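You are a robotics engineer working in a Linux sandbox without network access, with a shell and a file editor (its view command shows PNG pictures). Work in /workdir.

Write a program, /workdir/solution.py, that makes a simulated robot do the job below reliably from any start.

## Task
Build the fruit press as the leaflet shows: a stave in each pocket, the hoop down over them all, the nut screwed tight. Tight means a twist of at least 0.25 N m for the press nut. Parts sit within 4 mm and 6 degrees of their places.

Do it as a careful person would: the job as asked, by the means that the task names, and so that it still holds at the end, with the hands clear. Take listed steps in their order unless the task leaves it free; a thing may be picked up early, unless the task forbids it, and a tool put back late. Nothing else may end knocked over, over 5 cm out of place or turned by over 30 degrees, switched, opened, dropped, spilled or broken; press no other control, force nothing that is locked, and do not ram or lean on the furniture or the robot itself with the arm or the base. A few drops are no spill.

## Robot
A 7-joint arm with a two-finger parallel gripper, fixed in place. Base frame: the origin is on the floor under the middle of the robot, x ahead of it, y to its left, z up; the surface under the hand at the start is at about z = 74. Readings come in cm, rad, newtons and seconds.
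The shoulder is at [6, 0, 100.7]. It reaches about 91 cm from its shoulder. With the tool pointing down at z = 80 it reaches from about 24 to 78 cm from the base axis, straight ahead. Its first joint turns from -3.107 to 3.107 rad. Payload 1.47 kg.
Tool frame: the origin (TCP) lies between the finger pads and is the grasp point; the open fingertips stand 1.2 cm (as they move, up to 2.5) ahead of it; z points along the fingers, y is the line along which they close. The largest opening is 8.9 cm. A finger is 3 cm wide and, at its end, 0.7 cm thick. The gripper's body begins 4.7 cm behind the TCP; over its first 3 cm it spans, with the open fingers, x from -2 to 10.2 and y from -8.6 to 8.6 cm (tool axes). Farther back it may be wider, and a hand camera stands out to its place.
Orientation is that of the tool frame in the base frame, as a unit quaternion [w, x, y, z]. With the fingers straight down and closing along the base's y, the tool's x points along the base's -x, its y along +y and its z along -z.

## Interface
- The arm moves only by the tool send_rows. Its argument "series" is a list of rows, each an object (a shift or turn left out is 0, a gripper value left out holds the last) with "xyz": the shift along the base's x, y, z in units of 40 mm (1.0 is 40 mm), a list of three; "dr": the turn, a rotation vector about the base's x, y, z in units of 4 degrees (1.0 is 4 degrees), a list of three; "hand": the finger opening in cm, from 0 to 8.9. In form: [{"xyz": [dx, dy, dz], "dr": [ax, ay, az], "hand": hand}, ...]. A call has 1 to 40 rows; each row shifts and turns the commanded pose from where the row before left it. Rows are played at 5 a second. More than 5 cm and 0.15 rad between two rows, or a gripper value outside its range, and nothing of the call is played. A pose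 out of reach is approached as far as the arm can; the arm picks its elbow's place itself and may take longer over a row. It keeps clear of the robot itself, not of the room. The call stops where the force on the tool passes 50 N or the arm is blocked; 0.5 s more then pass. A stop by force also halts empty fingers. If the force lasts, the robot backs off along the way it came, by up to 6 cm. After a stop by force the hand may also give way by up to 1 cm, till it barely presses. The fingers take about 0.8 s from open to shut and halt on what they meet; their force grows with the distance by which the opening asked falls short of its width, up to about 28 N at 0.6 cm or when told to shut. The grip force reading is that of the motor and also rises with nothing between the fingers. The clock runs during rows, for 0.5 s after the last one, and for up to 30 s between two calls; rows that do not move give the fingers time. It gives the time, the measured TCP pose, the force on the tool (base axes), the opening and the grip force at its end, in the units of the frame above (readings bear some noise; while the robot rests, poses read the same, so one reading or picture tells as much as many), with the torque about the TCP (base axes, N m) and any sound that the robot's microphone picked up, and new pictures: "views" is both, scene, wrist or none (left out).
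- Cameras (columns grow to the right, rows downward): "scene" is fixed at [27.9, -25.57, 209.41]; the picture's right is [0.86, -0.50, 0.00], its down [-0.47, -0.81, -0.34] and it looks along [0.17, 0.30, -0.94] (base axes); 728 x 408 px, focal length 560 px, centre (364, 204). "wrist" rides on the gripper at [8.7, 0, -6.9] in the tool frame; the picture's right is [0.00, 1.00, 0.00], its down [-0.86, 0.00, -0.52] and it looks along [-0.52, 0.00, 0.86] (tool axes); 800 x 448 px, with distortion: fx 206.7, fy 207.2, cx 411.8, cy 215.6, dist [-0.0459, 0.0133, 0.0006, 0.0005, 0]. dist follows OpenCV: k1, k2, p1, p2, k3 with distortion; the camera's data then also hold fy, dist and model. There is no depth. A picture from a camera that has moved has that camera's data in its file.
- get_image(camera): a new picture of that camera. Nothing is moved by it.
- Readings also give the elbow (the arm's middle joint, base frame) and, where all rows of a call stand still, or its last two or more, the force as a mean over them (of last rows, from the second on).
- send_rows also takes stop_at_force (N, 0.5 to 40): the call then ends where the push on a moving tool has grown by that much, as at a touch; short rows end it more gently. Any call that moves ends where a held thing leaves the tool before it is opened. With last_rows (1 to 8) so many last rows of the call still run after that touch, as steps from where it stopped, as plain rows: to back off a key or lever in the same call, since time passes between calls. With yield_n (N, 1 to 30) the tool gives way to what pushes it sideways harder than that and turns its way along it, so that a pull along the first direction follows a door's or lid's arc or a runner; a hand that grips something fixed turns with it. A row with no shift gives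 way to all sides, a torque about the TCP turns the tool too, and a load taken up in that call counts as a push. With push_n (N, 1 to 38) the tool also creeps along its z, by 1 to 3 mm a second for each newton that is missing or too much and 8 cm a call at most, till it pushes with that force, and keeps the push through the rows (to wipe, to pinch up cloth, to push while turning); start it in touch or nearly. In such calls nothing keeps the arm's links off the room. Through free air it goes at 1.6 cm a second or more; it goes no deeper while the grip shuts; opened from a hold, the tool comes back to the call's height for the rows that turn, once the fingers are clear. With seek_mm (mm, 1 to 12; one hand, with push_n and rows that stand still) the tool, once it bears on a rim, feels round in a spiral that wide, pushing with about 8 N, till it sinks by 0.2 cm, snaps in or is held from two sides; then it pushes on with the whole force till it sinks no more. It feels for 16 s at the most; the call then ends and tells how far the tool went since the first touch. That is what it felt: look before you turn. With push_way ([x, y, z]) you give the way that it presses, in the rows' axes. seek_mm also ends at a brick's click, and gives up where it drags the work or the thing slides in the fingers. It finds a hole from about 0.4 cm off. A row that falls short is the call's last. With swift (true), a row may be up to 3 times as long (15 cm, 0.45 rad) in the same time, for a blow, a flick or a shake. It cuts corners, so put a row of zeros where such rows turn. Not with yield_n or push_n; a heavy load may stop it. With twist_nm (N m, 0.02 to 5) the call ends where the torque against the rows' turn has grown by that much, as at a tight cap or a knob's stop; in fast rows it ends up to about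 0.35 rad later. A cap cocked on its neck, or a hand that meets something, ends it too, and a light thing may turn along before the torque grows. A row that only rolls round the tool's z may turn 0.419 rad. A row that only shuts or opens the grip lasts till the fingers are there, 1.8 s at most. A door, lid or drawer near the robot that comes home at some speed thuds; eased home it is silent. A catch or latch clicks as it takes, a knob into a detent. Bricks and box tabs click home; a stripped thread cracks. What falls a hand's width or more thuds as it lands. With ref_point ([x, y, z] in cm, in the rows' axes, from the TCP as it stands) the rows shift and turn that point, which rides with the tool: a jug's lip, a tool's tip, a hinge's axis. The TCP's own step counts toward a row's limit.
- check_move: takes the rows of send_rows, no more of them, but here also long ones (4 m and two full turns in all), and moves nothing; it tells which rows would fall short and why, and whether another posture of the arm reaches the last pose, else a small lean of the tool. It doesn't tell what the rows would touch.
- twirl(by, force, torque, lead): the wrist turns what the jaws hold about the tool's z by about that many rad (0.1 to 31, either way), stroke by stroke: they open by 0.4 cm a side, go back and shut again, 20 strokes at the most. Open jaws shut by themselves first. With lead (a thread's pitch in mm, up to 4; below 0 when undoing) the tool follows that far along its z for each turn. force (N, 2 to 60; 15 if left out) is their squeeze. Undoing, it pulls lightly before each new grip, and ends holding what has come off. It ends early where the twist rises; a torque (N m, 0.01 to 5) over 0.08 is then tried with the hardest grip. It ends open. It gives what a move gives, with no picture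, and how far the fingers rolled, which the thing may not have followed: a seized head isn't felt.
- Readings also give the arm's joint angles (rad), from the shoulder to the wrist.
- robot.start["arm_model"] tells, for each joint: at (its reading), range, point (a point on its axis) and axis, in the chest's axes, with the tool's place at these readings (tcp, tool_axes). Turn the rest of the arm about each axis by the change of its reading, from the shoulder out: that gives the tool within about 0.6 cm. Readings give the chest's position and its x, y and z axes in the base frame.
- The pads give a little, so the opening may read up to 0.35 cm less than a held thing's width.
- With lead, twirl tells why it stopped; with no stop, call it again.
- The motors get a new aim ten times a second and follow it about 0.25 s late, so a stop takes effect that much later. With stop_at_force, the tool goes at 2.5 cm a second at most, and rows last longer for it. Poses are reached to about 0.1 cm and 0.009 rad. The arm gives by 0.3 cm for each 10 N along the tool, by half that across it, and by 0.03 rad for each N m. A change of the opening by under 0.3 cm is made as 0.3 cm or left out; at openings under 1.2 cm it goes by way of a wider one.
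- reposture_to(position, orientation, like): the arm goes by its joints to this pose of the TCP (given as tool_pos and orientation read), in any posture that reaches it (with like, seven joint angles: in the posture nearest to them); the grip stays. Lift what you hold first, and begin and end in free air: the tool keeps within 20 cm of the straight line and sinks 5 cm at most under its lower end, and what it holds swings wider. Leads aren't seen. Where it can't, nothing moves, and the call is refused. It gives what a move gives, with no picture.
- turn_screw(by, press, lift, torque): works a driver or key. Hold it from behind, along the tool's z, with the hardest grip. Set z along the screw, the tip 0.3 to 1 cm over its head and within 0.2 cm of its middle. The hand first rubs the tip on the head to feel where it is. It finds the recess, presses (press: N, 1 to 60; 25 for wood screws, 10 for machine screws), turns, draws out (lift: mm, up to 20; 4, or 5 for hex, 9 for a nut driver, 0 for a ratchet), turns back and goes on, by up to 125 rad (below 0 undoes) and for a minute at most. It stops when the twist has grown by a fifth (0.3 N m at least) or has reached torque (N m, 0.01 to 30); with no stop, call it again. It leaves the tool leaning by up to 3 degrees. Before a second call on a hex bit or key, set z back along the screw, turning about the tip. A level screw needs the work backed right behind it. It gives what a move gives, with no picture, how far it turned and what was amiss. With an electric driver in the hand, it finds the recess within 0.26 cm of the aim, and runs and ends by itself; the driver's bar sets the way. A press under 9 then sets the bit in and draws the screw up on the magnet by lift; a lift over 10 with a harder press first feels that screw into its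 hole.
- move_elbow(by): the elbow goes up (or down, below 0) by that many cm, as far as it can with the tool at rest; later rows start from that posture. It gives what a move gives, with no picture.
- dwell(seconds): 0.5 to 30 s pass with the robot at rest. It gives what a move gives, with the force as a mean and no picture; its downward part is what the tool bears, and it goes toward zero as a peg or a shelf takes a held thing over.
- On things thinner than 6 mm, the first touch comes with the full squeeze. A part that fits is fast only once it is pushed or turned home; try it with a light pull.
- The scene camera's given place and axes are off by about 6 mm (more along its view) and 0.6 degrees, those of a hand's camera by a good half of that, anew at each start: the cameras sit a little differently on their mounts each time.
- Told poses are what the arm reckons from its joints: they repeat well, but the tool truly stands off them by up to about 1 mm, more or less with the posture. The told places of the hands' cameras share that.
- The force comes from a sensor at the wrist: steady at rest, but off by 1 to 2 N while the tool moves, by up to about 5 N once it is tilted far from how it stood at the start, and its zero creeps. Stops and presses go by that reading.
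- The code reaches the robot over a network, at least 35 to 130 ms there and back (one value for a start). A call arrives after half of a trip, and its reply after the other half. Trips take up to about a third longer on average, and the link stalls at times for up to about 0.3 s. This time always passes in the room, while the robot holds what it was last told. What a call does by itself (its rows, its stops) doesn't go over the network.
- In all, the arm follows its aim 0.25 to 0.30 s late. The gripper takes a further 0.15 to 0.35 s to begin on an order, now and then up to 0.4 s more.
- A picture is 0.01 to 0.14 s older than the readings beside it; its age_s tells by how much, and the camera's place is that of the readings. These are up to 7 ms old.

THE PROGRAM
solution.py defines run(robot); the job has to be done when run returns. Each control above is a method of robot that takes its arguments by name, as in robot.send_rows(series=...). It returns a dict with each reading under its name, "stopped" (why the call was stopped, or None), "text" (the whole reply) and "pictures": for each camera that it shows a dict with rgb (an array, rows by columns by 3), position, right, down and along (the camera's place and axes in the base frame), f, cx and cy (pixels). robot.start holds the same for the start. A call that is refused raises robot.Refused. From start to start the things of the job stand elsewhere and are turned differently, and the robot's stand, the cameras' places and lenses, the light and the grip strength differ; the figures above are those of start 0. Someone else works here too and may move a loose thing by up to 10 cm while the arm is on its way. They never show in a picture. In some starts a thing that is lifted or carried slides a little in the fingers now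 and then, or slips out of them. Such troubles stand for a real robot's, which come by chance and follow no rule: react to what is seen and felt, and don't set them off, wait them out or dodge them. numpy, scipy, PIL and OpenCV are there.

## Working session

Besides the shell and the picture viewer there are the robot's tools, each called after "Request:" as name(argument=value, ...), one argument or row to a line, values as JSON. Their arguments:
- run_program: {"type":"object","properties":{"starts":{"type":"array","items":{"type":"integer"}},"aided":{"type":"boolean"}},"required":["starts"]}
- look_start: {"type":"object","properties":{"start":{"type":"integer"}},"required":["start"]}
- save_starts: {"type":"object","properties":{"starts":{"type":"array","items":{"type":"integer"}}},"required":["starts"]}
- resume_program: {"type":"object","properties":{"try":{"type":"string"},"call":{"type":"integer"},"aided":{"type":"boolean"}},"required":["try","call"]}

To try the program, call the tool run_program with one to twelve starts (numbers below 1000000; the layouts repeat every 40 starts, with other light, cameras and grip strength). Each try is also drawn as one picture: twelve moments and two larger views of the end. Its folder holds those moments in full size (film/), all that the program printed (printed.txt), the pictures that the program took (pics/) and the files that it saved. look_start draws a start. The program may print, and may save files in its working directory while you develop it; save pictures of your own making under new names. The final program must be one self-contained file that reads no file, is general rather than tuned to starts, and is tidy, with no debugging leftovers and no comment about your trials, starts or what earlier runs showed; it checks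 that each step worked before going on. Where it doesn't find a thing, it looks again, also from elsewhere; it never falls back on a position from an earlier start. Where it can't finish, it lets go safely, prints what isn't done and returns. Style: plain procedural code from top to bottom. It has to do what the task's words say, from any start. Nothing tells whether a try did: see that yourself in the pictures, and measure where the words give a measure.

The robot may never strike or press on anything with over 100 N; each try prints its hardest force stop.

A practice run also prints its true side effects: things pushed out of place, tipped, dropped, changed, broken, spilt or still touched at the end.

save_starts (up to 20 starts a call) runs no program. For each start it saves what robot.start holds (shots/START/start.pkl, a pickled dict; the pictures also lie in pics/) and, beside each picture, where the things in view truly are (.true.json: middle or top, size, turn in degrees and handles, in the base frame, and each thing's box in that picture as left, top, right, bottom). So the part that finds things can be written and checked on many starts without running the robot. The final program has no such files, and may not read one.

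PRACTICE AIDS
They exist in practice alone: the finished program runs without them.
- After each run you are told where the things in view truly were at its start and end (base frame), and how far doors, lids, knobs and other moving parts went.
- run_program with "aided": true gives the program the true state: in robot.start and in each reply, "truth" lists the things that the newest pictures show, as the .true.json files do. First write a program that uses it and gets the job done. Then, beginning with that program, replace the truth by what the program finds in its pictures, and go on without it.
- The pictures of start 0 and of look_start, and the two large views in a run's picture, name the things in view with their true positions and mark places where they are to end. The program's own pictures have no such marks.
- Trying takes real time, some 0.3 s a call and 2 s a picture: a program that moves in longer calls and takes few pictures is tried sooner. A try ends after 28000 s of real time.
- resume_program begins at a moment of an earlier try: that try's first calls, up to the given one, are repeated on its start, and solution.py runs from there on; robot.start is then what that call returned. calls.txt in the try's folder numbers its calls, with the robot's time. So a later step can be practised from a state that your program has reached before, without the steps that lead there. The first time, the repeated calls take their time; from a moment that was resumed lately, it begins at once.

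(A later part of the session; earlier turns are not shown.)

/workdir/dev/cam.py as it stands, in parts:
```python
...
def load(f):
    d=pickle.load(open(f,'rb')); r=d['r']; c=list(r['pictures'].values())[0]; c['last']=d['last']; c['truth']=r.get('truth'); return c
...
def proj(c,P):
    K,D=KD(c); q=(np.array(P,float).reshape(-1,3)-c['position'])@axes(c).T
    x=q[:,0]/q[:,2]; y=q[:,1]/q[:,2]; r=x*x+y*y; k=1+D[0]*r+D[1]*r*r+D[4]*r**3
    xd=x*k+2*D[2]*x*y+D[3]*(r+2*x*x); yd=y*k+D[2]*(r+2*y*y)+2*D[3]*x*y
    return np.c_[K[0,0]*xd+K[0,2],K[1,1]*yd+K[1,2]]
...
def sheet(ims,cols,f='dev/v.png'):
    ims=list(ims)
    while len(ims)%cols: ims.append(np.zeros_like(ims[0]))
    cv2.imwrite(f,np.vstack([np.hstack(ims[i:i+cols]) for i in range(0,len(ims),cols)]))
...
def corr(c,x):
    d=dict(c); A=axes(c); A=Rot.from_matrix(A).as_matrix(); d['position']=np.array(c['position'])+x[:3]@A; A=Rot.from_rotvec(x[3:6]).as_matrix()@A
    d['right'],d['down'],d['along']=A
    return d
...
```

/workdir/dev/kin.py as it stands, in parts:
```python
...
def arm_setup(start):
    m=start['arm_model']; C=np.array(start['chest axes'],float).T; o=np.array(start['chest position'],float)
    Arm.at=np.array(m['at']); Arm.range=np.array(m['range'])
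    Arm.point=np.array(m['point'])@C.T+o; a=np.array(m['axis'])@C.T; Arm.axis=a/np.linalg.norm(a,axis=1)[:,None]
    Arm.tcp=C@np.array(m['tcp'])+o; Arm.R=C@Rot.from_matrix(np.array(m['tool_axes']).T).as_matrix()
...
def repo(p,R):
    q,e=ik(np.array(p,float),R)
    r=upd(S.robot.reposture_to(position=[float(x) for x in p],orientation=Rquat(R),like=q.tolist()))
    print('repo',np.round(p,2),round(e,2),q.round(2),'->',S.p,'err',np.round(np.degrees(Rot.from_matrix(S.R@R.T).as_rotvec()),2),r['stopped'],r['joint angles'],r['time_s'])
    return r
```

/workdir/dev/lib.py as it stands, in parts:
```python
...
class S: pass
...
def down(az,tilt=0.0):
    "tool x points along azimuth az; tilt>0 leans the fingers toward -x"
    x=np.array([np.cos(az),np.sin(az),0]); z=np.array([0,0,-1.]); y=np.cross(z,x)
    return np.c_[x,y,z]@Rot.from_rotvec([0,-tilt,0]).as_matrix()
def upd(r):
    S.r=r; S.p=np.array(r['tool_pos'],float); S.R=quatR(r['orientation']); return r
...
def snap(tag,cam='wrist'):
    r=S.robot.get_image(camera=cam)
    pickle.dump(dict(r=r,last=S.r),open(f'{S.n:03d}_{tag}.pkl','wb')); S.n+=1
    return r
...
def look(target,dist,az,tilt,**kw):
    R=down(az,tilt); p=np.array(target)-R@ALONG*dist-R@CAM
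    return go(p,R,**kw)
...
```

View /workdir/dev/v.png

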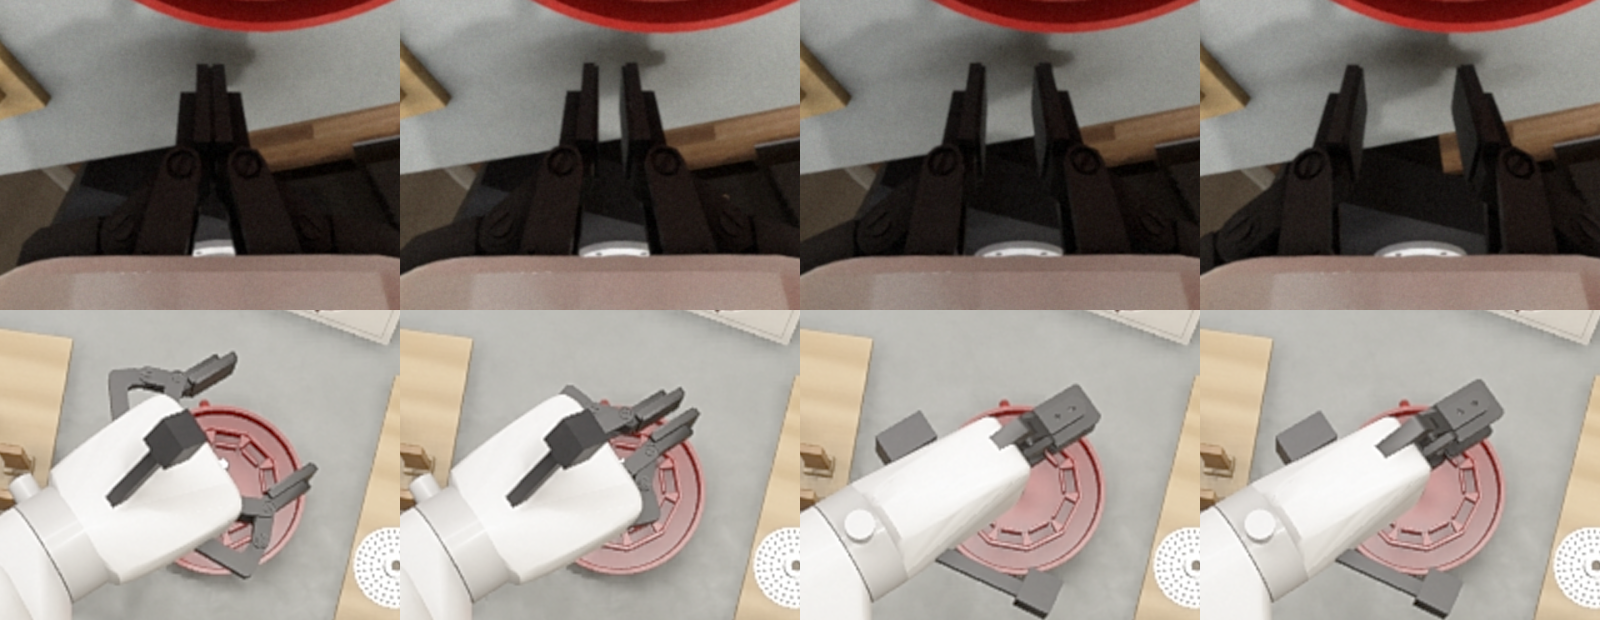

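```bash
cd /workdir; cat > dev/mot.py <<'E'
def wrap(a): return (a+np.pi)%(2*np.pi)-np.pi
def bearing(p): return np.arctan2(p[1],p[0]-6)
def rv(v): return Rot.from_rotvec(v).as_matrix()
def logm(R): return Rot.from_matrix(R).as_rotvec()
def split(R):
    z=R[:,2]; a=np.cross([0,0,-1.],z); s=np.linalg.norm(a); lean=a/s*np.arctan2(s,-z[2]) if s>1e-9 else np.zeros(3)
    x=rv(-lean)@R[:,0]; return lean,np.arctan2(x[1],x[0])
def sync(): S.cp=S.p.copy(); S.cR=S.R.copy()
def play(poses,hand=None,**kw):
    rows=[];p,R=S.cp,S.cR
    for p1,R1 in poses:
        rows.append(dict(xyz=((p1-p)/4).tolist(),dr=(np.degrees(logm(R1@R.T))/4).tolist())); p,R=p1,R1
    if hand is not None: rows[0]['hand']=hand
    for i in range(0,len(rows),40):
        r=upd(S.robot.send_rows(series=rows[i:i+40],**kw))
        if r['stopped']: 
            sync(); return r
    S.cp,S.cR=np.array(p,float),R
    if np.linalg.norm(S.cp-S.p)>0.8: print('SHORT',S.cp,S.p); sync()
    return r
def path(p0,R0,p1,R1,step=3.0,turn=0.12):
    p1=np.array(p1,float); l0,a0=split(R0); l1,a1=split(R1)
    b0,b1=bearing(p0),bearing(p1); da=wrap(a1-b1)-wrap(a0-b0)+b1-b0
    n=int(max(1,np.ceil(np.linalg.norm(p1-p0)/step),np.ceil((abs(da)+np.linalg.norm(l1-l0))/turn)))
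    return [(p0+(p1-p0)*t,rv(l0+(l1-l0)*t)@down(a0+da*t)) for t in np.arange(1,n+1)/n]
def move(*way,step=3.0,**kw):
    poses=[];p,R=S.cp,S.cR
    for p1,R1 in way:
        R1=R if R1 is None else R1
        poses+=path(p,R,p1,R1,step); p,R=poses[-1]
    return play(poses,**kw)
def grip(w,n=1): return play([(S.cp,S.cR)]*n,hand=w)
def show(tag):
    r=S.r; print(tag,r['tool_pos'],np.round(np.degrees(logm(S.R@S.cR.T)),2),'F',np.round(S.R.T@r['force'],1),'T',np.round(S.R.T@r['wrist_torque'],3),r['gripper_width'],r['grip_force'],(r['stopped'] or '')[:50],r['time_s'],[l for l in r['text'].split('\n') if 'sound' in l or 'heard' in l])
def tr(name,r=None):
    print('   T',[(t['centre'],t['yaw'],t['tilt']) for t in (r or S.r)['truth'] if t['name']==name])
def tip(w): return np.sqrt(5.5**2-(w/2-0.894)**2)-3.0
def vec(a,z=0): return np.array([np.cos(a),np.sin(a),z])
UP=np.array([0,0,1.])
E
cat dev/base.py dev/kin.py dev/mot.py > dev/lib.py; cat dev/lib.py > solution.py; cat >> solution.py <<'E'
def run(robot):
    S.robot=robot; upd(robot.start); arm_setup(robot.start)
    pan=np.array([48.285,23.336,0]); yaw=np.radians(154.18)
    repo([38,22,103],down(0.5)); sync()
    st=np.array([29.7,33.9,0]); R=down(np.radians(48+90))
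    move((st+UP*90,R),hand=2.8); snap('pre'); move((st+UP*83.1,R)); show('at'); snap('at'); grip(0); show('grip'); snap('grip')
    move((st+UP*88,R),step=1); show('lift'); snap('lift')
    for k in (0,):
        a=yaw+k*np.pi/5; u=vec(a); t=vec(a+np.pi/2); R=down(a-np.pi/2)
        c=pan+5.2*u
        move((st+UP*99,None),(c+UP*99,R),(c+UP*88,R)); show('hover'); snap('hover')
        for dr,dt in [(0,x) for x in (0,0.06,0.12,0.18,0.24,0.32,-0.06,-0.12,-0.18,-0.24,-0.32)]+[(x,0) for x in (0.1,0.2,0.3,0.4,-0.1,-0.2,-0.3,-0.4)]:
            p=c+dr*u+dt*t
            move((p+UP*87.7,R)); foot=S.p+S.R[:,2]*8.1-c
            r=move((p+UP*86.1,R),step=0.15,stop_at_force=4); show(f'{dr} {dt} foot {foot@u:.2f} {foot@t:.2f}')
            move((p+UP*87.7,R))
        move((c+UP*87.7,R)); r=move((c+UP*85,R),step=0.15,stop_at_force=4); show('down'); snap('down')
        grip(1.5); show('open'); snap('open'); move((c+UP*99,R)); snap('after'); tr('stave'); tr('press pan')
E
```

```text
(no output)
```

Request:
run_program(
  starts=[4],
  aided=true,
)

```text
start 4: the program ran to its end; ended at 92 s after 75 calls; force stops 0; side effects: none; picture: runs/008_start4/film.png
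truly, at the start (base frame, cm): press pan middle [48.6, 24.1, 81.3], turned 154.0 degrees; stave middle [17.2, 39.0, 78.8], turned 48.0 degrees; stave middle [20.1, 42.4, 78.8], turned 48.0 degrees; stave middle [23.1, 45.8, 78.8], turned 48.0 degrees; stave middle [22.0, 34.8, 78.8], turned 48.0 degrees; stave middle [24.9, 38.2, 78.8], turned 48.0 degrees; stave middle [27.9, 41.5, 78.8], turned 48.0 degrees; stave middle [26.7, 30.5, 78.8], turned 48.0 degrees; stave middle [29.7, 33.9, 78.8], turned 48.0 degrees; stave middle [32.7, 37.3, 78.8], turned 48.0 degrees; stave middle [30.9, 44.9, 78.8], turned 48.0 degrees; basket hoop middle [80.7, 6.8, 75.9], turned -20.0 degrees; strainer disc middle [59.1, 7.1, 75.7], turned 123.0 degrees; pressing plate middle [67.8, -2.6, 77.1], turned -50.0 degrees; spacer block middle [51.1, 2.2, 76.6], turned -50.0 degrees; thrust washer middle [56.0, -1.7, 75.4], turned -30.0 degrees
truly, at the end (base frame, cm): press pan middle [48.6, 24.1, 81.3], turned 154.0 degrees; stave middle [17.2, 39.0, 78.8], turned 48.0 degrees; stave middle [20.1, 42.4, 78.8], turned 48.0 degrees; stave middle [23.1, 45.8, 78.8], turned 48.0 degrees; stave middle [22.0, 34.8, 78.8], turned 48.0 degrees; stave middle [24.9, 38.2, 78.8], turned 48.0 degrees; stave middle [27.9, 41.5, 78.8], turned 48.0 degrees; stave middle [26.7, 30.5, 78.8], turned 48.0 degrees; stave middle [43.6, 25.6, 81.2], turned -26.0 degrees; stave middle [32.7, 37.3, 78.8], turned 48.0 degrees; stave middle [30.9, 44.9, 78.8], turned 48.0 degrees; basket hoop middle [80.7, 6.8, 75.9], turned -20.0 degrees; strainer disc middle [59.1, 7.1, 75.7], turned 123.0 degrees; pressing plate middle [67.8, -2.6, 77.1], turned -50.0 degrees; spacer block middle [51.1, 2.2, 76.6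], turned -50.0 degrees; thrust washer middle [56.0, -1.7, 75.4], turned -30.0 degrees
 on the tool changed by 49.1 []
0 -0.18 foot -0.02 -0.28 [43.75, 25.8, 87.31] [0. 0. 0.] F [ 0.  -0.  -0.7] T [ 0.028 -0.058  0.   ] 0.99 27.6 stopped in row 5: the force on the tool changed by 52.3 []
0 -0.24 foot -0.02 -0.17 [43.71, 25.74, 87.34] [0. 0. 0.] F [ 0.2 -0.1 -0.3] T [ 0.01  -0.049  0.   ] 0.99 28.3 stopped in row 6: the force on the tool changed by 55.6 []
0 -0.32 foot 0.00 -0.39 [43.73, 25.98, 87.33] [0. 0. 0.] F [ 0.1  0.  -0.7] T [ 0.018 -0.031  0.01 ] 0.99 28.2 stopped in row 5: the force on the tool changed by 58.9 []
0.1 0 foot 0.13 0.03 [43.51, 25.62, 87.31] [0. 0. 0.] F [0.2 0.  0.1] T [ 0.01  -0.049 -0.01 ] 0.99 28.2 stopped in row 6: the force on the tool changed by 62.2 []
0.2 0 foot 0.26 -0.02 [43.49, 25.62, 87.25] [0. 0. 0.] F [ 0.1  0.5 -0.3] T [-0.031 -0.041 -0.01 ] 0.99 27.7 stopped in row 5: the force on the tool changed by 65.5 []
0.3 0 foot 0.33 -0.03 [43.21, 25.8, 87.59] [0. 0. 0.] F [ 0.   0.1 -0.3] T [ 0.023 -0.022  0.   ] 0.99 28.3 stopped in row 4: the force on the tool changed by 68.4 []
0.4 0 foot 0.34 -0.02 [43.36, 25.75, 87.32] [0. 0. 0.] F [ 0.1  2.  -0.8] T [-0.152 -0.037 -0.041] 0.99 27.6 stopped in row 6: the force on the tool changed by 71.8 []
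-0.1 0 foot 0.06 0.03 [43.62, 25.51, 87.12] [0. 0. 0.] F [-0.4 -0.1 -0.1] T [-0.004 -0.054  0.001] 0.99 27.9 stopped in row 7: the force on the tool changed by 75.3 []
-0.2 0 foot -0.12 -0.13 [43.76, 25.61, 87.3] [0. 0. 0.] F [-0.1  0.  -0.4] T [ 0.027 -0.013 -0.01 ] 0.99 28.3 stopped in row 6: the force on the tool changed by 78.6 []
-0.3 0 foot -0.35 0.04 [43.85, 25.46, 87.39] [0. 0. 0.] F [-0.2 -0.8 -0.7] T [ 0.054 -0.049 -0.   ] 0.99 27.4 stopped in row 6: the force on the tool changed by 81.9 []
-0.4 0 foot -0.43 0.04 [43.89, 25.45, 87.38] [0. 0. 0.] F [ 0.3 -2.1 -0.7] T [ 0.179 -0.02   0.03 ] 0.99 27.7 stopped in row 4: the force on the tool changed by 84.9 []
down [43.67, 25.52, 87.14] [0. 0. 0.] F [-0.  -0.3 -0.1] T [ 0.01  -0.049 -0.   ] 0.99 28.5 stopped in row 7: the force on the tool changed by 88.5 []
open [43.67, 25.52, 87.16] [ 0.34 -0.33 -0.06] F [ 0.3 -0.1 -0.1] T [-0.004 -0.031 -0.   ] 1.47 0.1  90.1 []
   T [([17.2, 39.0, 78.8], 48.0, 0), ([20.1, 42.4, 78.8], 48.0, 0), ([23.1, 45.8, 78.8], 48.0, 0), ([22.0, 34.8, 78.8], 48.0, 0), ([24.9, 38.2, 78.8], 48.0, 0), ([27.9, 41.5, 78.8], 48.0, 0), ([26.7, 30.5, 78.8], 48.0, 0), ([43.6, 25.6, 81.2], -26.0, 0), ([32.7, 37.3, 78.8], 48.0, 0), ([30.9, 44.9, 78.8], 48.0, 0)]
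   T [([48.6, 24.1, 81.3], 154.0, 0)]
```

```bash
cd /workdir; cut -c1-150 runs/008_start4/printed.txt | head -16; python3 - <<'E'
import sys,glob; sys.path.insert(0,'dev')
from cam import *
F=sorted(glob.glob('runs/008*/*.pkl')); C=[load(f) for f in F]
ims=[cv2.resize(c['rgb'][120:400,270:550,::-1],(400,400),interpolation=cv2.INTER_CUBIC) for c in C]
sheet([(255*(i/255)**.75).astype(np.uint8) for i in ims],4)
E
```

```text
repo [ 38  22 103] 0.0 [ 0.6  -0.31 -0.    2.17 -0.    1.28  0.1 ] -> [ 38.02  21.97 103.02] err [-0.25  0.05 -0.05] None [0.618, -0.302, -0.014, 2.16
at [29.67, 33.94, 83.14] [-0.07  0.15  0.06] F [ 0.1  0.3 -0.1] T [ 0.03  -0.041  0.01 ] 2.79 0.0  8.7 []
grip [29.66, 33.94, 83.13] [0.04 0.11 0.06] F [-0.1  0.1 -0.2] T [ 0.007 -0.007  0.   ] 0.99 28.4  10.2 []
lift [29.66, 33.96, 88.0] [-0.07  0.15  0.06] F [ 0.1 -0.1  0.1] T [-0.021 -0.008  0.01 ] 0.99 27.0  11.9 []
hover [43.57, 25.82, 88.05] [0.26 0.02 0.4 ] F [0.  0.3 0.3] T [0.053 0.019 0.   ] 0.99 28.1  16.4 []
0 0 foot 0.18 -0.13 [43.58, 25.71, 86.11] [ 0.06 -0.1   0.4 ] F [ 0.   1.2 -0.1] T [-0.058 -0.006  0.02 ] 0.99 28.1  20.1 []
0 0.06 foot 0.20 -0.05 [43.53, 25.68, 86.08] [ 0.06 -0.1  -0.01] F [ 0.3  2.3 -0.6] T [-0.147 -0.006 -0.02 ] 0.99 27.5  24.7 []
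0 0.12 foot 0.15 -0.02 [43.54, 25.64, 86.03] [ 0.06 -0.1  -0.01] F [ 0.5  1.1 -0.2] T [-0.026 -0.032 -0.02 ] 0.99 27.2  29.1 []
0 0.18 foot 0.15 0.04 [43.52, 25.6, 85.98] [ 0.1   0.06 -0.07] F [ 0.3  0.6 -0.1] T [-0.04  -0.014 -0.02 ] 0.99 28.3  33.6 []
0 0.24 foot 0.15 0.06 [43.46, 25.56, 85.97] [ 0.34 -0.33 -0.01] F [ 2.   1.9 -1.4] T [-0.117  0.079 -0.041] 0.99 28.4  38.0 []
0 0.32 foot 0.14 0.22 [43.44, 25.48, 85.87] [ 0.47 -0.11 -0.01] F [ 2.2  0.5 -0.9] T [-0.001  0.112 -0.02 ] 0.99 28.0  42.5 []
0 -0.06 foot 0.10 -0.21 [43.63, 25.8, 87.33] [0. 0. 0.] F [-0.1 -0.3 -0.5] T [-0.004 -0.009  0.01 ] 0.99 28.0 stopped in row 4: the force on the tool 
0 -0.12 foot 0.11 -0.07 [43.55, 25.69, 87.31] [0. 0. 0.] F [ 0.  -0.  -0.4] T [ 0.005 -0.036  0.   ] 0.99 27.6 stopped in row 6: the force on the tool
0 -0.18 foot -0.02 -0.28 [43.75, 25.8, 87.31] [0. 0. 0.] F [ 0.  -0.  -0.7] T [ 0.028 -0.058  0.   ] 0.99 27.6 stopped in row 5: the force on the tool
0 -0.24 foot -0.02 -0.17 [43.71, 25.74, 87.34] [0. 0. 0.] F [ 0.2 -0.1 -0.3] T [ 0.01  -0.049  0.   ] 0.99 28.3 stopped in row 6: the force on the too
0 -0.32 foot 0.00 -0.39 [43.73, 25.98, 87.33] [0. 0. 0.] F [ 0.1  0.  -0.7] T [ 0.018 -0.031  0.01 ] 0.99 28.2 stopped in row 5: the force on the tool
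```

View /workdir/dev/v.png

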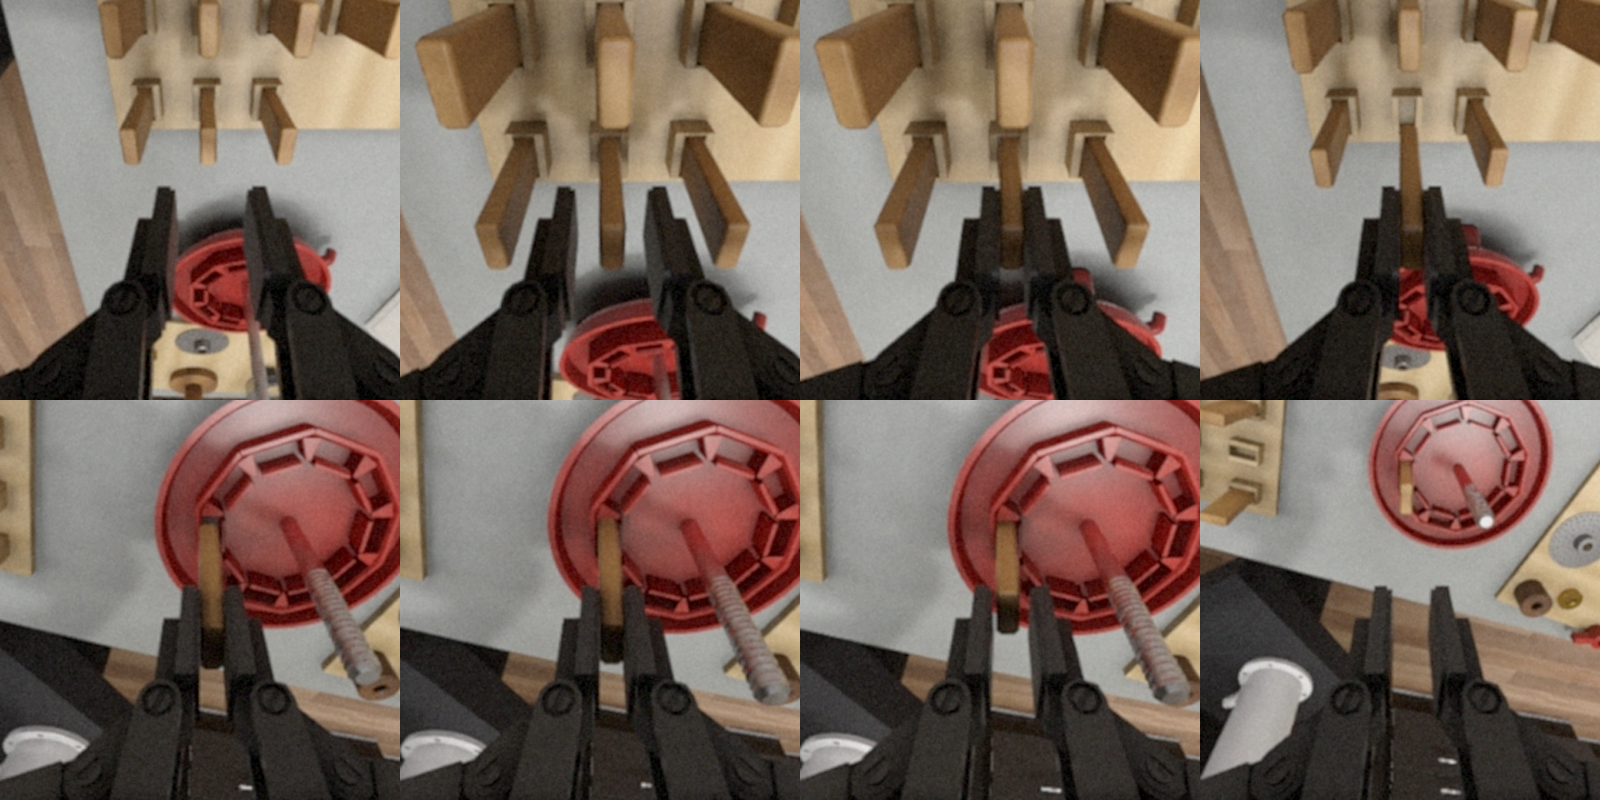

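```bash
cd /workdir; python3 - <<'E'
import sys,glob; sys.path.insert(0,'dev')
from cam import *
F=sorted(glob.glob('runs/008*/*.pkl')); C=[load(f) for f in F]
ims=[cv2.resize(c['rgb'][185:325,385:450,::-1],None,fx=5,fy=5,interpolation=cv2.INTER_CUBIC) for c in C[2:7]]
ims=[(255*(i/255)**.65).astype(np.uint8) for i in ims]
for i in ims:
    for y in range(0,700,50): i[y,::6]=(0,255,255)
sheet(ims,5)
E
```

```text
(no output)
```

View /workdir/dev/v.png

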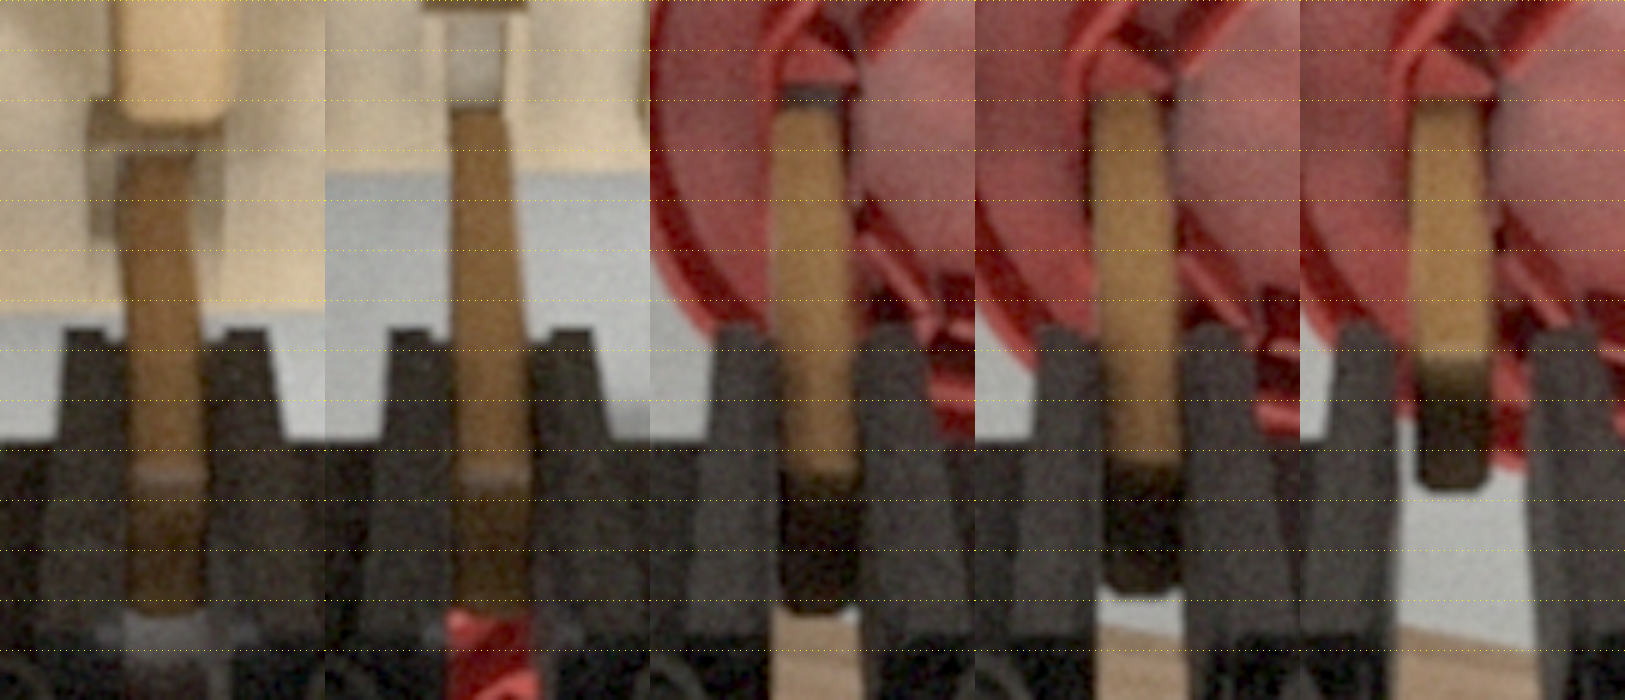

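```bash
cd /workdir; python3 - <<'E'
import sys,glob; sys.path.insert(0,'dev')
from cam import *
x=np.load('dev/cal4.npy'); F=sorted(glob.glob('runs/006*/*.pkl')); C=[corr(load(f),x) for f in F]
for c in C: c['position']=c['position']-[0.065,-0.167,0.026]
# radial profiles: for each part, edge strength in the (r,z) half-plane, summed over the views and round the axis
def rz(V,c0,rmax,z0,z1,st=0.025,skip=None):
    r=np.arange(0.2,rmax,st); z=np.arange(z1,z0,-st); a=np.radians(np.arange(0,360,6)); out=np.zeros((len(z),len(r)))
    for i in V:
        c=C[i]; im=cv2.GaussianBlur(c['rgb'].astype(np.float32),(0,0),0.5)
        for t in a:
            P=np.zeros((len(z),len(r),3)); P[...,0]=c0[0]+r*np.cos(t); P[...,1]=c0[1]+r*np.sin(t); P[...,2]=z[:,None]
            uv=proj(c,P.reshape(-1,3)).reshape(len(z),len(r),2).astype(np.float32)
            s=cv2.remap(im,uv[...,0],uv[...,1],cv2.INTER_CUBIC); g=np.linalg.norm(np.gradient(s,axis=1),axis=2)
            out+=np.sqrt(g)
    from scipy.ndimage import maximum_filter,gaussian_filter
    o=gaussian_filter(out,1); pk=np.argwhere((o==maximum_filter(o,11))&(o>np.percentile(o,75))); print([(round(r[j],2),round(z[i],2),round(o[i,j]/o.max(),2)) for i,j in pk])
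    return (255*(out-out.min())/(out.max()-out.min())).astype(np.uint8)
np.set_printoptions(legacy='1.25')
ims=[rz((30,31,32),(59.1,7.1),4.6,74.6,77),rz((35,37,38,39),(67.8,-2.6),4.6,74.6,79.8),rz((40,41,42,43,44),(51.1,2.2),2.6,74.6,78.8),rz((45,46,47,48,49),(56,-1.7),2.2,74.6,76.4),rz((50,51,52,53,54),(58.4,-10.4),2.2,74.6,78),rz((55,56,57,58,59),(80.7,6.8),7,74.6,77.4),rz((1,2,3,4,5,6,7,10,13,14,16,17,19,20),(48.285,23.336),9.2,76,79.6),rz((2,3,4,5,8,9,12,13,16,19,18,21),(48.285,23.336),1.2,87.6,89.2)]
W=np.zeros((440,800),np.uint8); xs=0; ys=0
for k,i in enumerate(ims):
    if k==5: xs=0; ys=230
    W[ys:ys+i.shape[0],xs:xs+i.shape[1]]=i; xs+=i.shape[1]+8
cv2.imwrite('dev/v.png',cv2.resize(W,None,fx=2,fy=2))
E
```

```text
[(2.3, 76.97, 0.52), (2.1, 76.92, 0.53), (3.7, 76.92, 0.58), (2.65, 76.9, 0.52), (3.22, 76.9, 0.51), (2.3, 76.67, 0.52), (3.77, 76.57, 0.58), (0.6, 76.37, 1.0), (3.0, 76.37, 0.54), (2.35, 76.25, 0.53), (3.9, 76.1, 0.62), (2.17, 76.05, 0.53), (3.45, 75.87, 0.58), (3.97, 75.77, 0.61), (2.47, 75.72, 0.53), (3.72, 75.6, 0.61), (0.62, 75.45, 0.6), (3.82, 75.25, 0.63), (2.28, 75.2, 0.59), (2.52, 75.2, 0.63), (2.97, 75.2, 0.53), (3.22, 75.2, 0.55), (4.1, 75.2, 0.73), (0.62, 75.17, 0.6), (3.6, 75.17, 0.61), (3.77, 74.95, 0.58), (3.15, 74.92, 0.51), (3.95, 74.72, 0.59), (0.6, 74.6, 0.58)]
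[(0.97, 79.8, 0.49), (0.6, 79.22, 1.0), (1.47, 79.15, 0.6), (1.97, 78.92, 0.4), (0.2, 78.55, 0.53), (1.1, 78.55, 0.51), (2.47, 78.42, 0.41), (2.7, 78.07, 0.38), (1.52, 78.0, 0.48), (2.95, 77.8, 0.38), (0.55, 77.65, 0.46), (4.57, 77.6, 0.4), (3.22, 77.55, 0.4), (1.9, 77.47, 0.42), (0.2, 77.12, 0.39), (4.57, 76.6, 0.41), (1.47, 76.42, 0.55), (4.17, 76.32, 0.71), (1.02, 75.52, 0.41), (4.2, 75.12, 0.5)]
[(0.52, 78.42, 0.54), (0.82, 78.2, 0.81), (2.1, 78.02, 1.0), (2.17, 76.92, 0.68), (2.22, 76.35, 0.65), (2.3, 75.75, 0.72), (2.15, 75.25, 0.68)]
[(0.75, 75.8, 1.0), (1.67, 75.77, 0.86), (0.77, 75.1, 0.65), (1.72, 75.1, 0.71), (1.75, 74.6, 0.56)]
[(0.95, 77.97, 0.53), (0.6, 77.4, 1.0), (1.47, 77.3, 0.75), (0.2, 76.7, 0.48), (1.1, 76.67, 0.46), (1.57, 76.1, 0.5), (0.55, 75.77, 0.53), (1.67, 75.67, 0.49), (1.4, 74.95, 0.49)]
[(6.37, 76.85, 0.83), (4.8, 76.62, 1.0), (4.5, 76.22, 0.45), (3.65, 76.1, 0.38), (3.97, 75.87, 0.42), (6.85, 75.42, 0.52), (4.75, 75.35, 0.51), (5.25, 74.95, 0.66)]
[(4.6, 79.22, 0.75), (6.17, 79.2, 0.65), (5.9, 79.1, 0.79), (4.42, 78.95, 0.69), (8.27, 78.57, 1.0), (8.7, 78.55, 0.93), (5.77, 77.55, 0.59), (6.25, 77.55, 0.61), (0.6, 77.47, 0.56), (4.37, 77.42, 0.62), (8.02, 77.42, 0.84), (4.6, 77.1, 0.61), (5.95, 77.07, 0.6), (9.07, 76.17, 0.54)]
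[(0.42, 88.57, 1.0), (0.6, 88.37, 0.98), (0.65, 87.8, 0.75)]
```

View /workdir/dev/v.png

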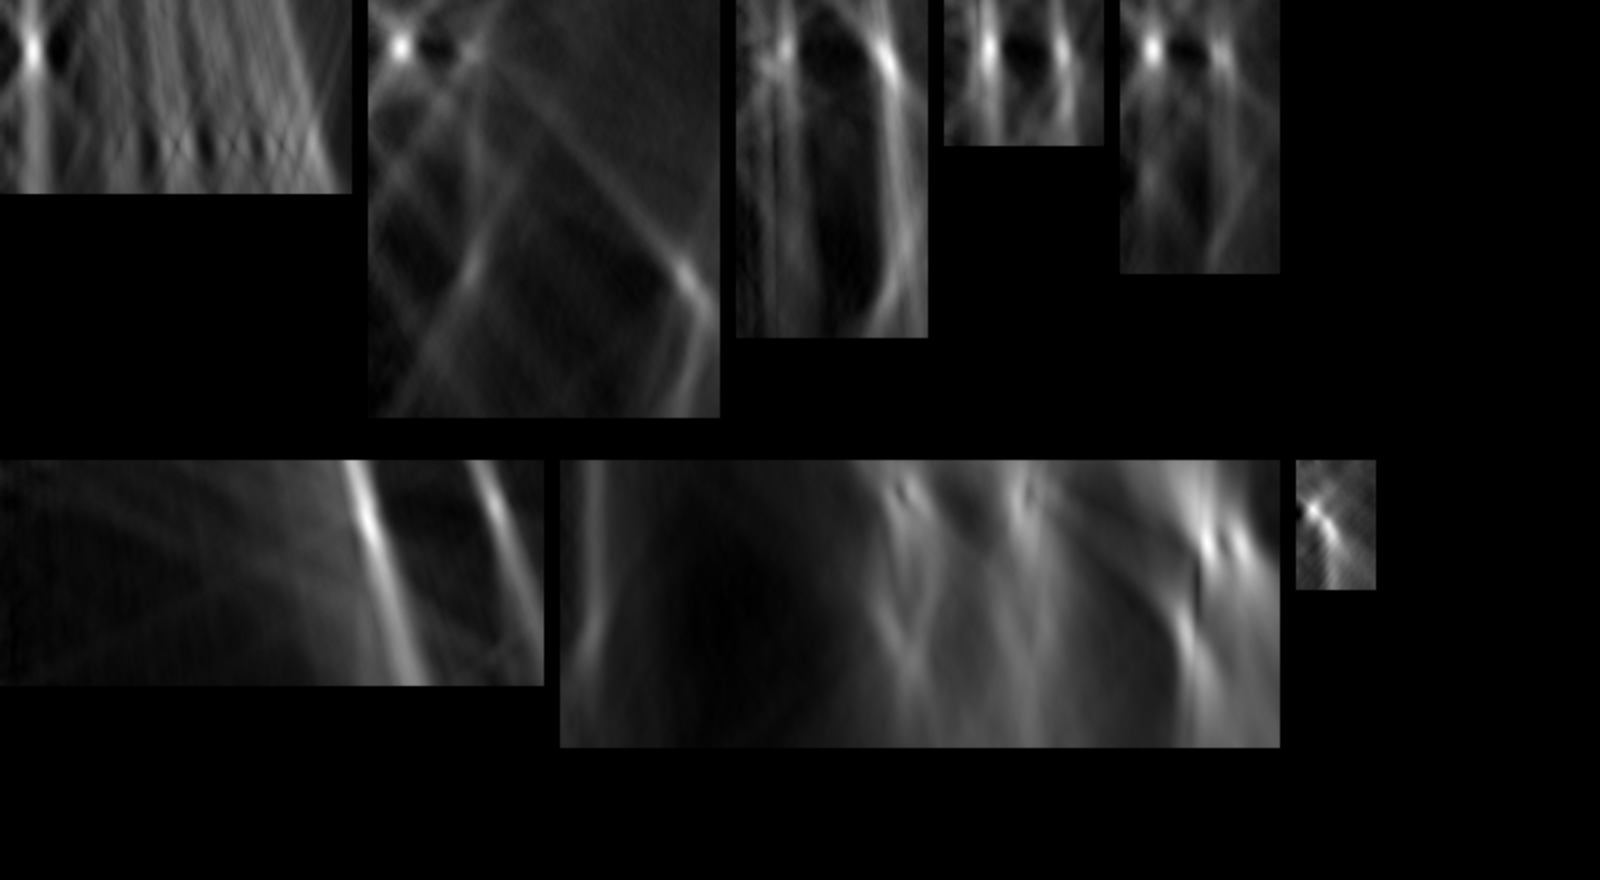

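```bash
cd /workdir; cat dev/lib.py > solution.py; cat >> solution.py <<'E'
def run(robot):
    S.robot=robot; upd(robot.start); arm_setup(robot.start)
    pan=np.array([48.285,23.336,0]); yaw=np.radians(154.18)
    repo([38,22,103],down(0.5)); sync()
    for name,c,ztip,w,seat,az in (('strainer disc',(59.1,7.1),75.4,2.4,77.4,0.3),('pressing plate',(67.8,-2.6),77.4,3.0,78.8,0.3),('spacer block',(51.1,2.2),76.7,4.2,83,0.3),('thrust washer',(56,-1.7),75.1,3.4,86.2,0.3),('press nut',(58.4,-10.4),75.6,3.0,87,np.radians(-30))):
        print(name)
        c=np.array([*c,0]); R=down(az); z=ztip+tip(w); hang=z-75
        move((S.cp*[1,1,0]+UP*99,None),(c+UP*99,R),(c+UP*(z+4),R),hand=w+1.6); move((c+UP*z,R),step=1); snap('at'); grip(0); show('grip')
        move((c+UP*(z+3),R),step=1); show('lift'); snap('lift')
        R=down(0.5)
        move((c+UP*99,None),(pan+UP*99,R),(pan+UP*(89.2+hang),R)); show('hover'); snap('hover')
        for k in range(3):
            r=move((pan+UP*(seat+hang-0.3),R),step=0.3,stop_at_force=6); show('down'); print('   bottom',S.p[2]-hang)
            if not r['stopped'] or S.p[2]-hang<seat+0.2: break
        snap('down')
        if name=='press nut': break
        grip(w+0.8); print(S.r['text'].split('\n')[-1]); move((pan+UP*99,R)); snap('after'); tr(name); tr('press pan')
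    for k in range(4):
        r=upd(robot.send_rows(series=[dict(dr=[0,0,-3],xyz=[0,0,0])]*3,push_n=5,twist_nm=0.3)); sync(); show('turn'); tr(name)
    grip(5); move((pan+UP*97,None)); snap('after'); tr(name)
    for da in (0,1.5): 
        look(pan+UP*86,17,0.5+da,0.3); snap('side')
    tr(name)
E
```

```text
(no output)
```

Request:
run_program(
  starts=[4],
  aided=true,
)

```text
start 4: the program ran to its end; ended at 137 s after 83 calls; force stops 0; side effects: none; picture: runs/009_start4/film.png
truly, at the start (base frame, cm): press pan middle [48.6, 24.1, 81.3], turned 154.0 degrees; stave middle [17.2, 39.0, 78.8], turned 48.0 degrees; stave middle [20.1, 42.4, 78.8], turned 48.0 degrees; stave middle [23.1, 45.8, 78.8], turned 48.0 degrees; stave middle [22.0, 34.8, 78.8], turned 48.0 degrees; stave middle [24.9, 38.2, 78.8], turned 48.0 degrees; stave middle [27.9, 41.5, 78.8], turned 48.0 degrees; stave middle [26.7, 30.5, 78.8], turned 48.0 degrees; stave middle [29.7, 33.9, 78.8], turned 48.0 degrees; stave middle [32.7, 37.3, 78.8], turned 48.0 degrees; stave middle [30.9, 44.9, 78.8], turned 48.0 degrees; basket hoop middle [80.7, 6.8, 75.9], turned -20.0 degrees; strainer disc middle [59.1, 7.1, 75.7], turned 123.0 degrees; pressing plate middle [67.8, -2.6, 77.1], turned -50.0 degrees; spacer block middle [51.1, 2.2, 76.6], turned -50.0 degrees; thrust washer middle [56.0, -1.7, 75.4], turned -30.0 degrees
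truly, at the end (base frame, cm): press pan middle [48.6, 24.1, 81.3], turned 154.0 degrees; stave middle [17.2, 39.0, 78.8], turned 48.0 degrees; stave middle [20.1, 42.4, 78.8], turned 48.0 degrees; stave middle [23.1, 45.8, 78.8], turned 48.0 degrees; stave middle [22.0, 34.8, 78.8], turned 48.0 degrees; stave middle [24.9, 38.2, 78.8], turned 48.0 degrees; stave middle [27.9, 41.5, 78.8], turned 48.0 degrees; stave middle [32.7, 37.3, 78.8], turned 48.0 degrees; stave middle [30.9, 44.9, 78.8], turned 48.0 degrees; basket hoop middle [80.7, 6.8, 75.9], turned -20.0 degrees; strainer disc middle [48.3, 23.4, 78.1], turned 133.0 degrees; pressing plate middle [48.2, 23.4, 80.9], turned -41.0 degrees; spacer block middle [48.3, 23.4, 84.6], turned -39.0 degrees; thrust washer middle [52.7, 9.4, 74.9], turned 101.0 degrees; press nut middle [48.3, 23.4, 89.1], turned -116.0 degrees; stave board middle [28.9, 42.6, 75.3], turned -42.0 degrees
022  0.004  0.   ] 3.33 27.9  83.4 []
hover [51.39, 13.22, 98.97] [0. 0. 0.] F [ 0.2 -0.4 -0.2] T [-0.051 -0.034 -0.01 ] 0.0 23.2 stopped in row 13: the held thing left the tool; t 86.5 ['heard: thud']
down [48.84, 21.7, 90.15] [0. 0. 0.] F [-0.3  0.4 -1.1] T [ 0.018 -0.013 -0.   ] 0.0 22.2 stopped in row 5: the force on the tool changed by 96.8 []
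   bottom 87.60937834434337
down [48.85, 21.69, 90.14] [0. 0. 0.] F [-0.1  0.  -0.5] T [-0.004 -0.014 -0.01 ] 0.0 22.5 stopped in row 3: the force on the tool changed by 98.0 []
   bottom 87.59937834434336
down [48.84, 21.69, 90.15] [0. 0. 0.] F [-0.3  0.3 -0.5] T [-0.004 -0.014 -0.01 ] 0.0 22.5 stopped in row 3: the force on the tool changed by 99.2 []
   bottom 87.60937834434337
chest axes: [[1.0, 0.0, 0.0], [0.0, 1.0, 0.0001], [0.0, -0.0001, 1.0]]
   T [([52.7, 9.4, 74.9], 101.0, 160)]
   T [([48.6, 24.1, 81.3], 154.0, 0)]
press nut
grip [58.39, -10.43, 77.98] [ 0.08 -0.14  0.34] F [ 0.  -0.4 -0.2] T [-0.022  0.001 -0.01 ] 3.0 27.9  110.8 []
lift [58.32, -10.42, 81.04] [ 0.08 -0.14  0.34] F [ 0.1 -0.3  1.7] T [-0.032 -0.016 -0.   ] 3.0 28.1  112.0 []
hover [48.29, 23.31, 92.29] [-0.08 -0.14  0.31] F [-0.1 -0.2  1.3] T [-0.01   0.017  0.01 ] 3.0 28.4  116.9 []
down [48.27, 23.31, 91.04] [0. 0. 0.] F [ 0.   0.  -0.1] T [0.004 0.014 0.   ] 3.0 27.9 stopped in row 7: the force on the tool changed by 119.0 []
   bottom 87.97348703468107
down [48.27, 23.31, 91.03] [0. 0. 0.] F [ 0.1  0.  -0.4] T [0.009 0.005 0.   ] 3.0 28.3 stopped in row 3: the force on the tool changed by 120.1 []
   bottom 87.96348703468107
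down [48.27, 23.31, 91.03] [0. 0. 0.] F [ 0.2  0.1 -0.3] T [0.009 0.005 0.   ] 3.0 27.7 stopped in row 3: the force on the tool changed by 121.3 []
   bottom 87.96348703468107
turn [48.28, 23.31, 91.02] [0. 0. 0.] F [-1.7  0.7 -3.7] T [-0.044 -0.024 -0.05 ] 3.0 28.3  122.6 []
   T []
turn [48.28, 23.31, 91.0] [0. 0. 0.] F [-1.1  1.5 -4.1] T [-0.042 -0.015 -0.05 ] 3.0 27.9  123.8 []
   T []
turn [48.28, 23.31, 90.96] [0. 0. 0.] F [-0.2  0.9 -2.9] T [ 0.008  0.012 -0.05 ] 3.0 27.6  125.0 []
   T []
turn [48.28, 23.31, 90.95] [0. 0. 0.] F [ 0.7  0.2 -2.8] T [ 0.013  0.005 -0.05 ] 3.0 27.9  126.2 []
   T []
   T []
go [50.32 24.45 93.32] -> [50.33 24.55 93.2 ] err [0.06 0.29 0.15] None [-0.3, 0.1, 0.3] [0.417, 0.405, 0.106, 1.58, -0.033, 1.464, 0.026] 134.1
go [47.32 25.44 93.32] -> [47.25 25.38 93.38] err [-0.02  0.27  0.14] None [-0.3, 0.2, -0.2] [0.405, 0.14, 0.283, 1.981, -0.363, 1.134, -1.143] 137.2
   T []
```

```bash
cd /workdir; cut -c1-170 runs/009_start4/printed.txt | grep -v chest | head -42; python3 - <<'E'
import sys,glob; sys.path.insert(0,'dev')
from cam import *
F=sorted(glob.glob('runs/009*/*.pkl')); C=[load(f) for f in F]
print([f.split('/')[-1] for f in F])
ims=[cv2.resize(C[i]['rgb'][160:400,290:530,::-1],(310,310),interpolation=cv2.INTER_CUBIC) for i in (0,1,2,3,4,6,7,8,11,12,15,16,21,22,23,24,25,26,14,19)]
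sheet([(255*(i/255)**.75).astype(np.uint8) for i in ims],5)
E
```

```text
repo [ 38  22 103] 0.0 [ 0.6  -0.31 -0.    2.17 -0.    1.28  0.1 ] -> [ 37.99  21.98 102.96] err [-0.25  0.05 -0.16] None [0.621, -0.304, -0.016, 2.171, -0.007, 1.278, 0.
strainer disc
grip [59.09, 7.15, 77.93] [0.23 0.03 0.06] F [ 0.2  0.1 -0.3] T [ 0.032 -0.001  0.   ] 2.31 27.9  10.6 []
lift [59.13, 7.16, 80.95] [0.23 0.03 0.06] F [ 0.  -0.1  1.1] T [-0.    0.    0.02] 2.31 28.1  11.8 []
hover [48.32, 23.39, 92.17] [ 0.5  -0.11 -0.05] F [ 0.2 -0.1  0.8] T [-0.017 -0.032  0.01 ] 2.31 28.1  15.8 []
down [48.27, 23.32, 83.9] [0. 0. 0.] F [-1.7 -0.  -0.7] T [-0.006  0.054  0.01 ] 2.31 27.9 stopped in row 30: the force on the tool changed b 22.5 []
   bottom 81.00851896115446
down [48.29, 23.33, 83.9] [0. 0. 0.] F [-1.  -0.1 -0.1] T [-0.018  0.013  0.01 ] 2.31 27.9 stopped in row 3: the force on the tool changed by 23.6 []
   bottom 81.00851896115446
down [48.29, 23.32, 83.9] [0. 0. 0.] F [-1.3  0.2 -0.5] T [0.008 0.027 0.03 ] 2.31 27.9 stopped in row 3: the force on the tool changed by 24.8 []
   bottom 81.00851896115446
   T [([48.3, 23.4, 78.1], 133.0, 0)]
   T [([48.6, 24.1, 81.3], 154.0, 0)]
pressing plate
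grip [67.78, -2.56, 79.86] [-0.62  0.25  0.06] F [ 0.1 -0.2 -0.3] T [-0.004 -0.022 -0.   ] 2.97 28.0  35.7 []
lift [67.72, -2.57, 82.84] [-0.44  0.63  0.06] F [ 0.2 -0.4  0.9] T [-0.042 -0.034  0.02 ] 2.97 27.6  36.9 []
hover [48.25, 23.38, 94.11] [-0.45  0.36  0.31] F [ 0.3 -0.1  0.6] T [-0.008 -0.027  0.01 ] 2.97 27.4  41.4 []
down [48.3, 23.4, 83.89] [0. 0. 0.] F [-1.2 -0.2 -0.7] T [-0.011  0.04  -0.01 ] 2.97 27.3 stopped in row 36: the force on the tool changed b 49.3 []
   bottom 79.02348703468105
down [48.34, 23.42, 83.89] [0. 0. 0.] F [ 0.  -0.1 -0.2] T [ 0.001 -0.022 -0.01 ] 2.97 27.9 stopped in row 2: the force on the tool changed by 50.5 []
   bottom 79.02348703468105
down [48.29, 23.39, 83.89] [0. 0. 0.] F [-0.6 -0.1 -0.5] T [-0.005  0.009  0.01 ] 2.97 27.6 stopped in row 2: the force on the tool changed by 51.7 []
   bottom 79.02348703468105
   T [([48.2, 23.4, 80.9], -41.0, 0)]
   T [([48.6, 24.1, 81.3], 154.0, 0)]
spacer block
grip [51.1, 2.2, 79.07] [0.08 0.24 0.06] F [ 0.  -0.4  0. ] T [-0.013  0.007  0.   ] 4.17 27.9  62.3 []
lift [51.08, 2.21, 82.0] [0.08 0.24 0.06] F [ 0.2 -0.2  0.5] T [-0.016 -0.015  0.01 ] 4.17 27.5  63.5 []
hover [48.32, 23.37, 93.27] [-0.17  0.19 -0.41] F [ 0.  -0.1 -0. ] T [ 0.001 -0.022 -0.   ] 4.17 27.4  67.4 []
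down [48.33, 23.38, 87.06] [0. 0. 0.] F [ 0.  -0.1 -0.7] T [-0.012 -0.063 -0.01 ] 4.17 27.6 stopped in row 22: the force on the tool changed b 72.7 []
   bottom 82.9938501698145
   T [([48.3, 23.4, 84.6], -39.0, 0)]
   T [([48.6, 24.1, 81.3], 154.0, 0)]
thrust washer
grip [56.0, -1.69, 77.53] [-0.13  0.1   0.3 ] F [-0.  -0.2 -0.1] T [-0.026 -0.019  0.02 ] 3.33 28.2  82.2 []
lift [56.02, -1.74, 80.54] [-0.13  0.1   0.3 ] F [-0.  -0.2  0.5] T [-0.022  0.004  0.   ] 3.33 27.9  83.4 []
hover [51.39, 13.22, 98.97] [0. 0. 0.] F [ 0.2 -0.4 -0.2] T [-0.051 -0.034 -0.01 ] 0.0 23.2 stopped in row 13: the held thing left the tool; t 86.5 ['heard: thud']
down [48.84, 21.7, 90.15] [0. 0. 0.] F [-0.3  0.4 -1.1] T [ 0.018 -0.013 -0.   ] 0.0 22.2 stopped in row 5: the force on the tool changed by 96.8 []
   bottom 87.60937834434337
down [48.85, 21.69, 90.14] [0. 0. 0.] F [-0.1  0.  -0.5] T [-0.004 -0.014 -0.01 ] 0.0 22.5 stopped in row 3: the force on the tool changed by 98.0 []
   bottom 87.59937834434336
down [48.84, 21.69, 90.15] [0. 0. 0.] F [-0.3  0.3 -0.5] T [-0.004 -0.014 -0.01 ] 0.0 22.5 stopped in row 3: the force on the tool changed by 99.2 []
['000_at.pkl', '001_lift.pkl', '002_hover.pkl', '003_down.pkl', '004_after.pkl', '005_at.pkl', '006_lift.pkl', '007_hover.pkl', '008_down.pkl', '009_after.pkl', '010_at.pkl', '011_lift.pkl', '012_hover.pkl', '013_down.pkl', '014_after.pkl', '015_at.pkl', '016_lift.pkl', '017_hover.pkl', '018_down.pkl', '019_after.pkl', '020_at.pkl', '021_lift.pkl', '022_hover.pkl', '023_down.pkl', '024_after.pkl', '025_side.pkl', '026_side.pkl']
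```

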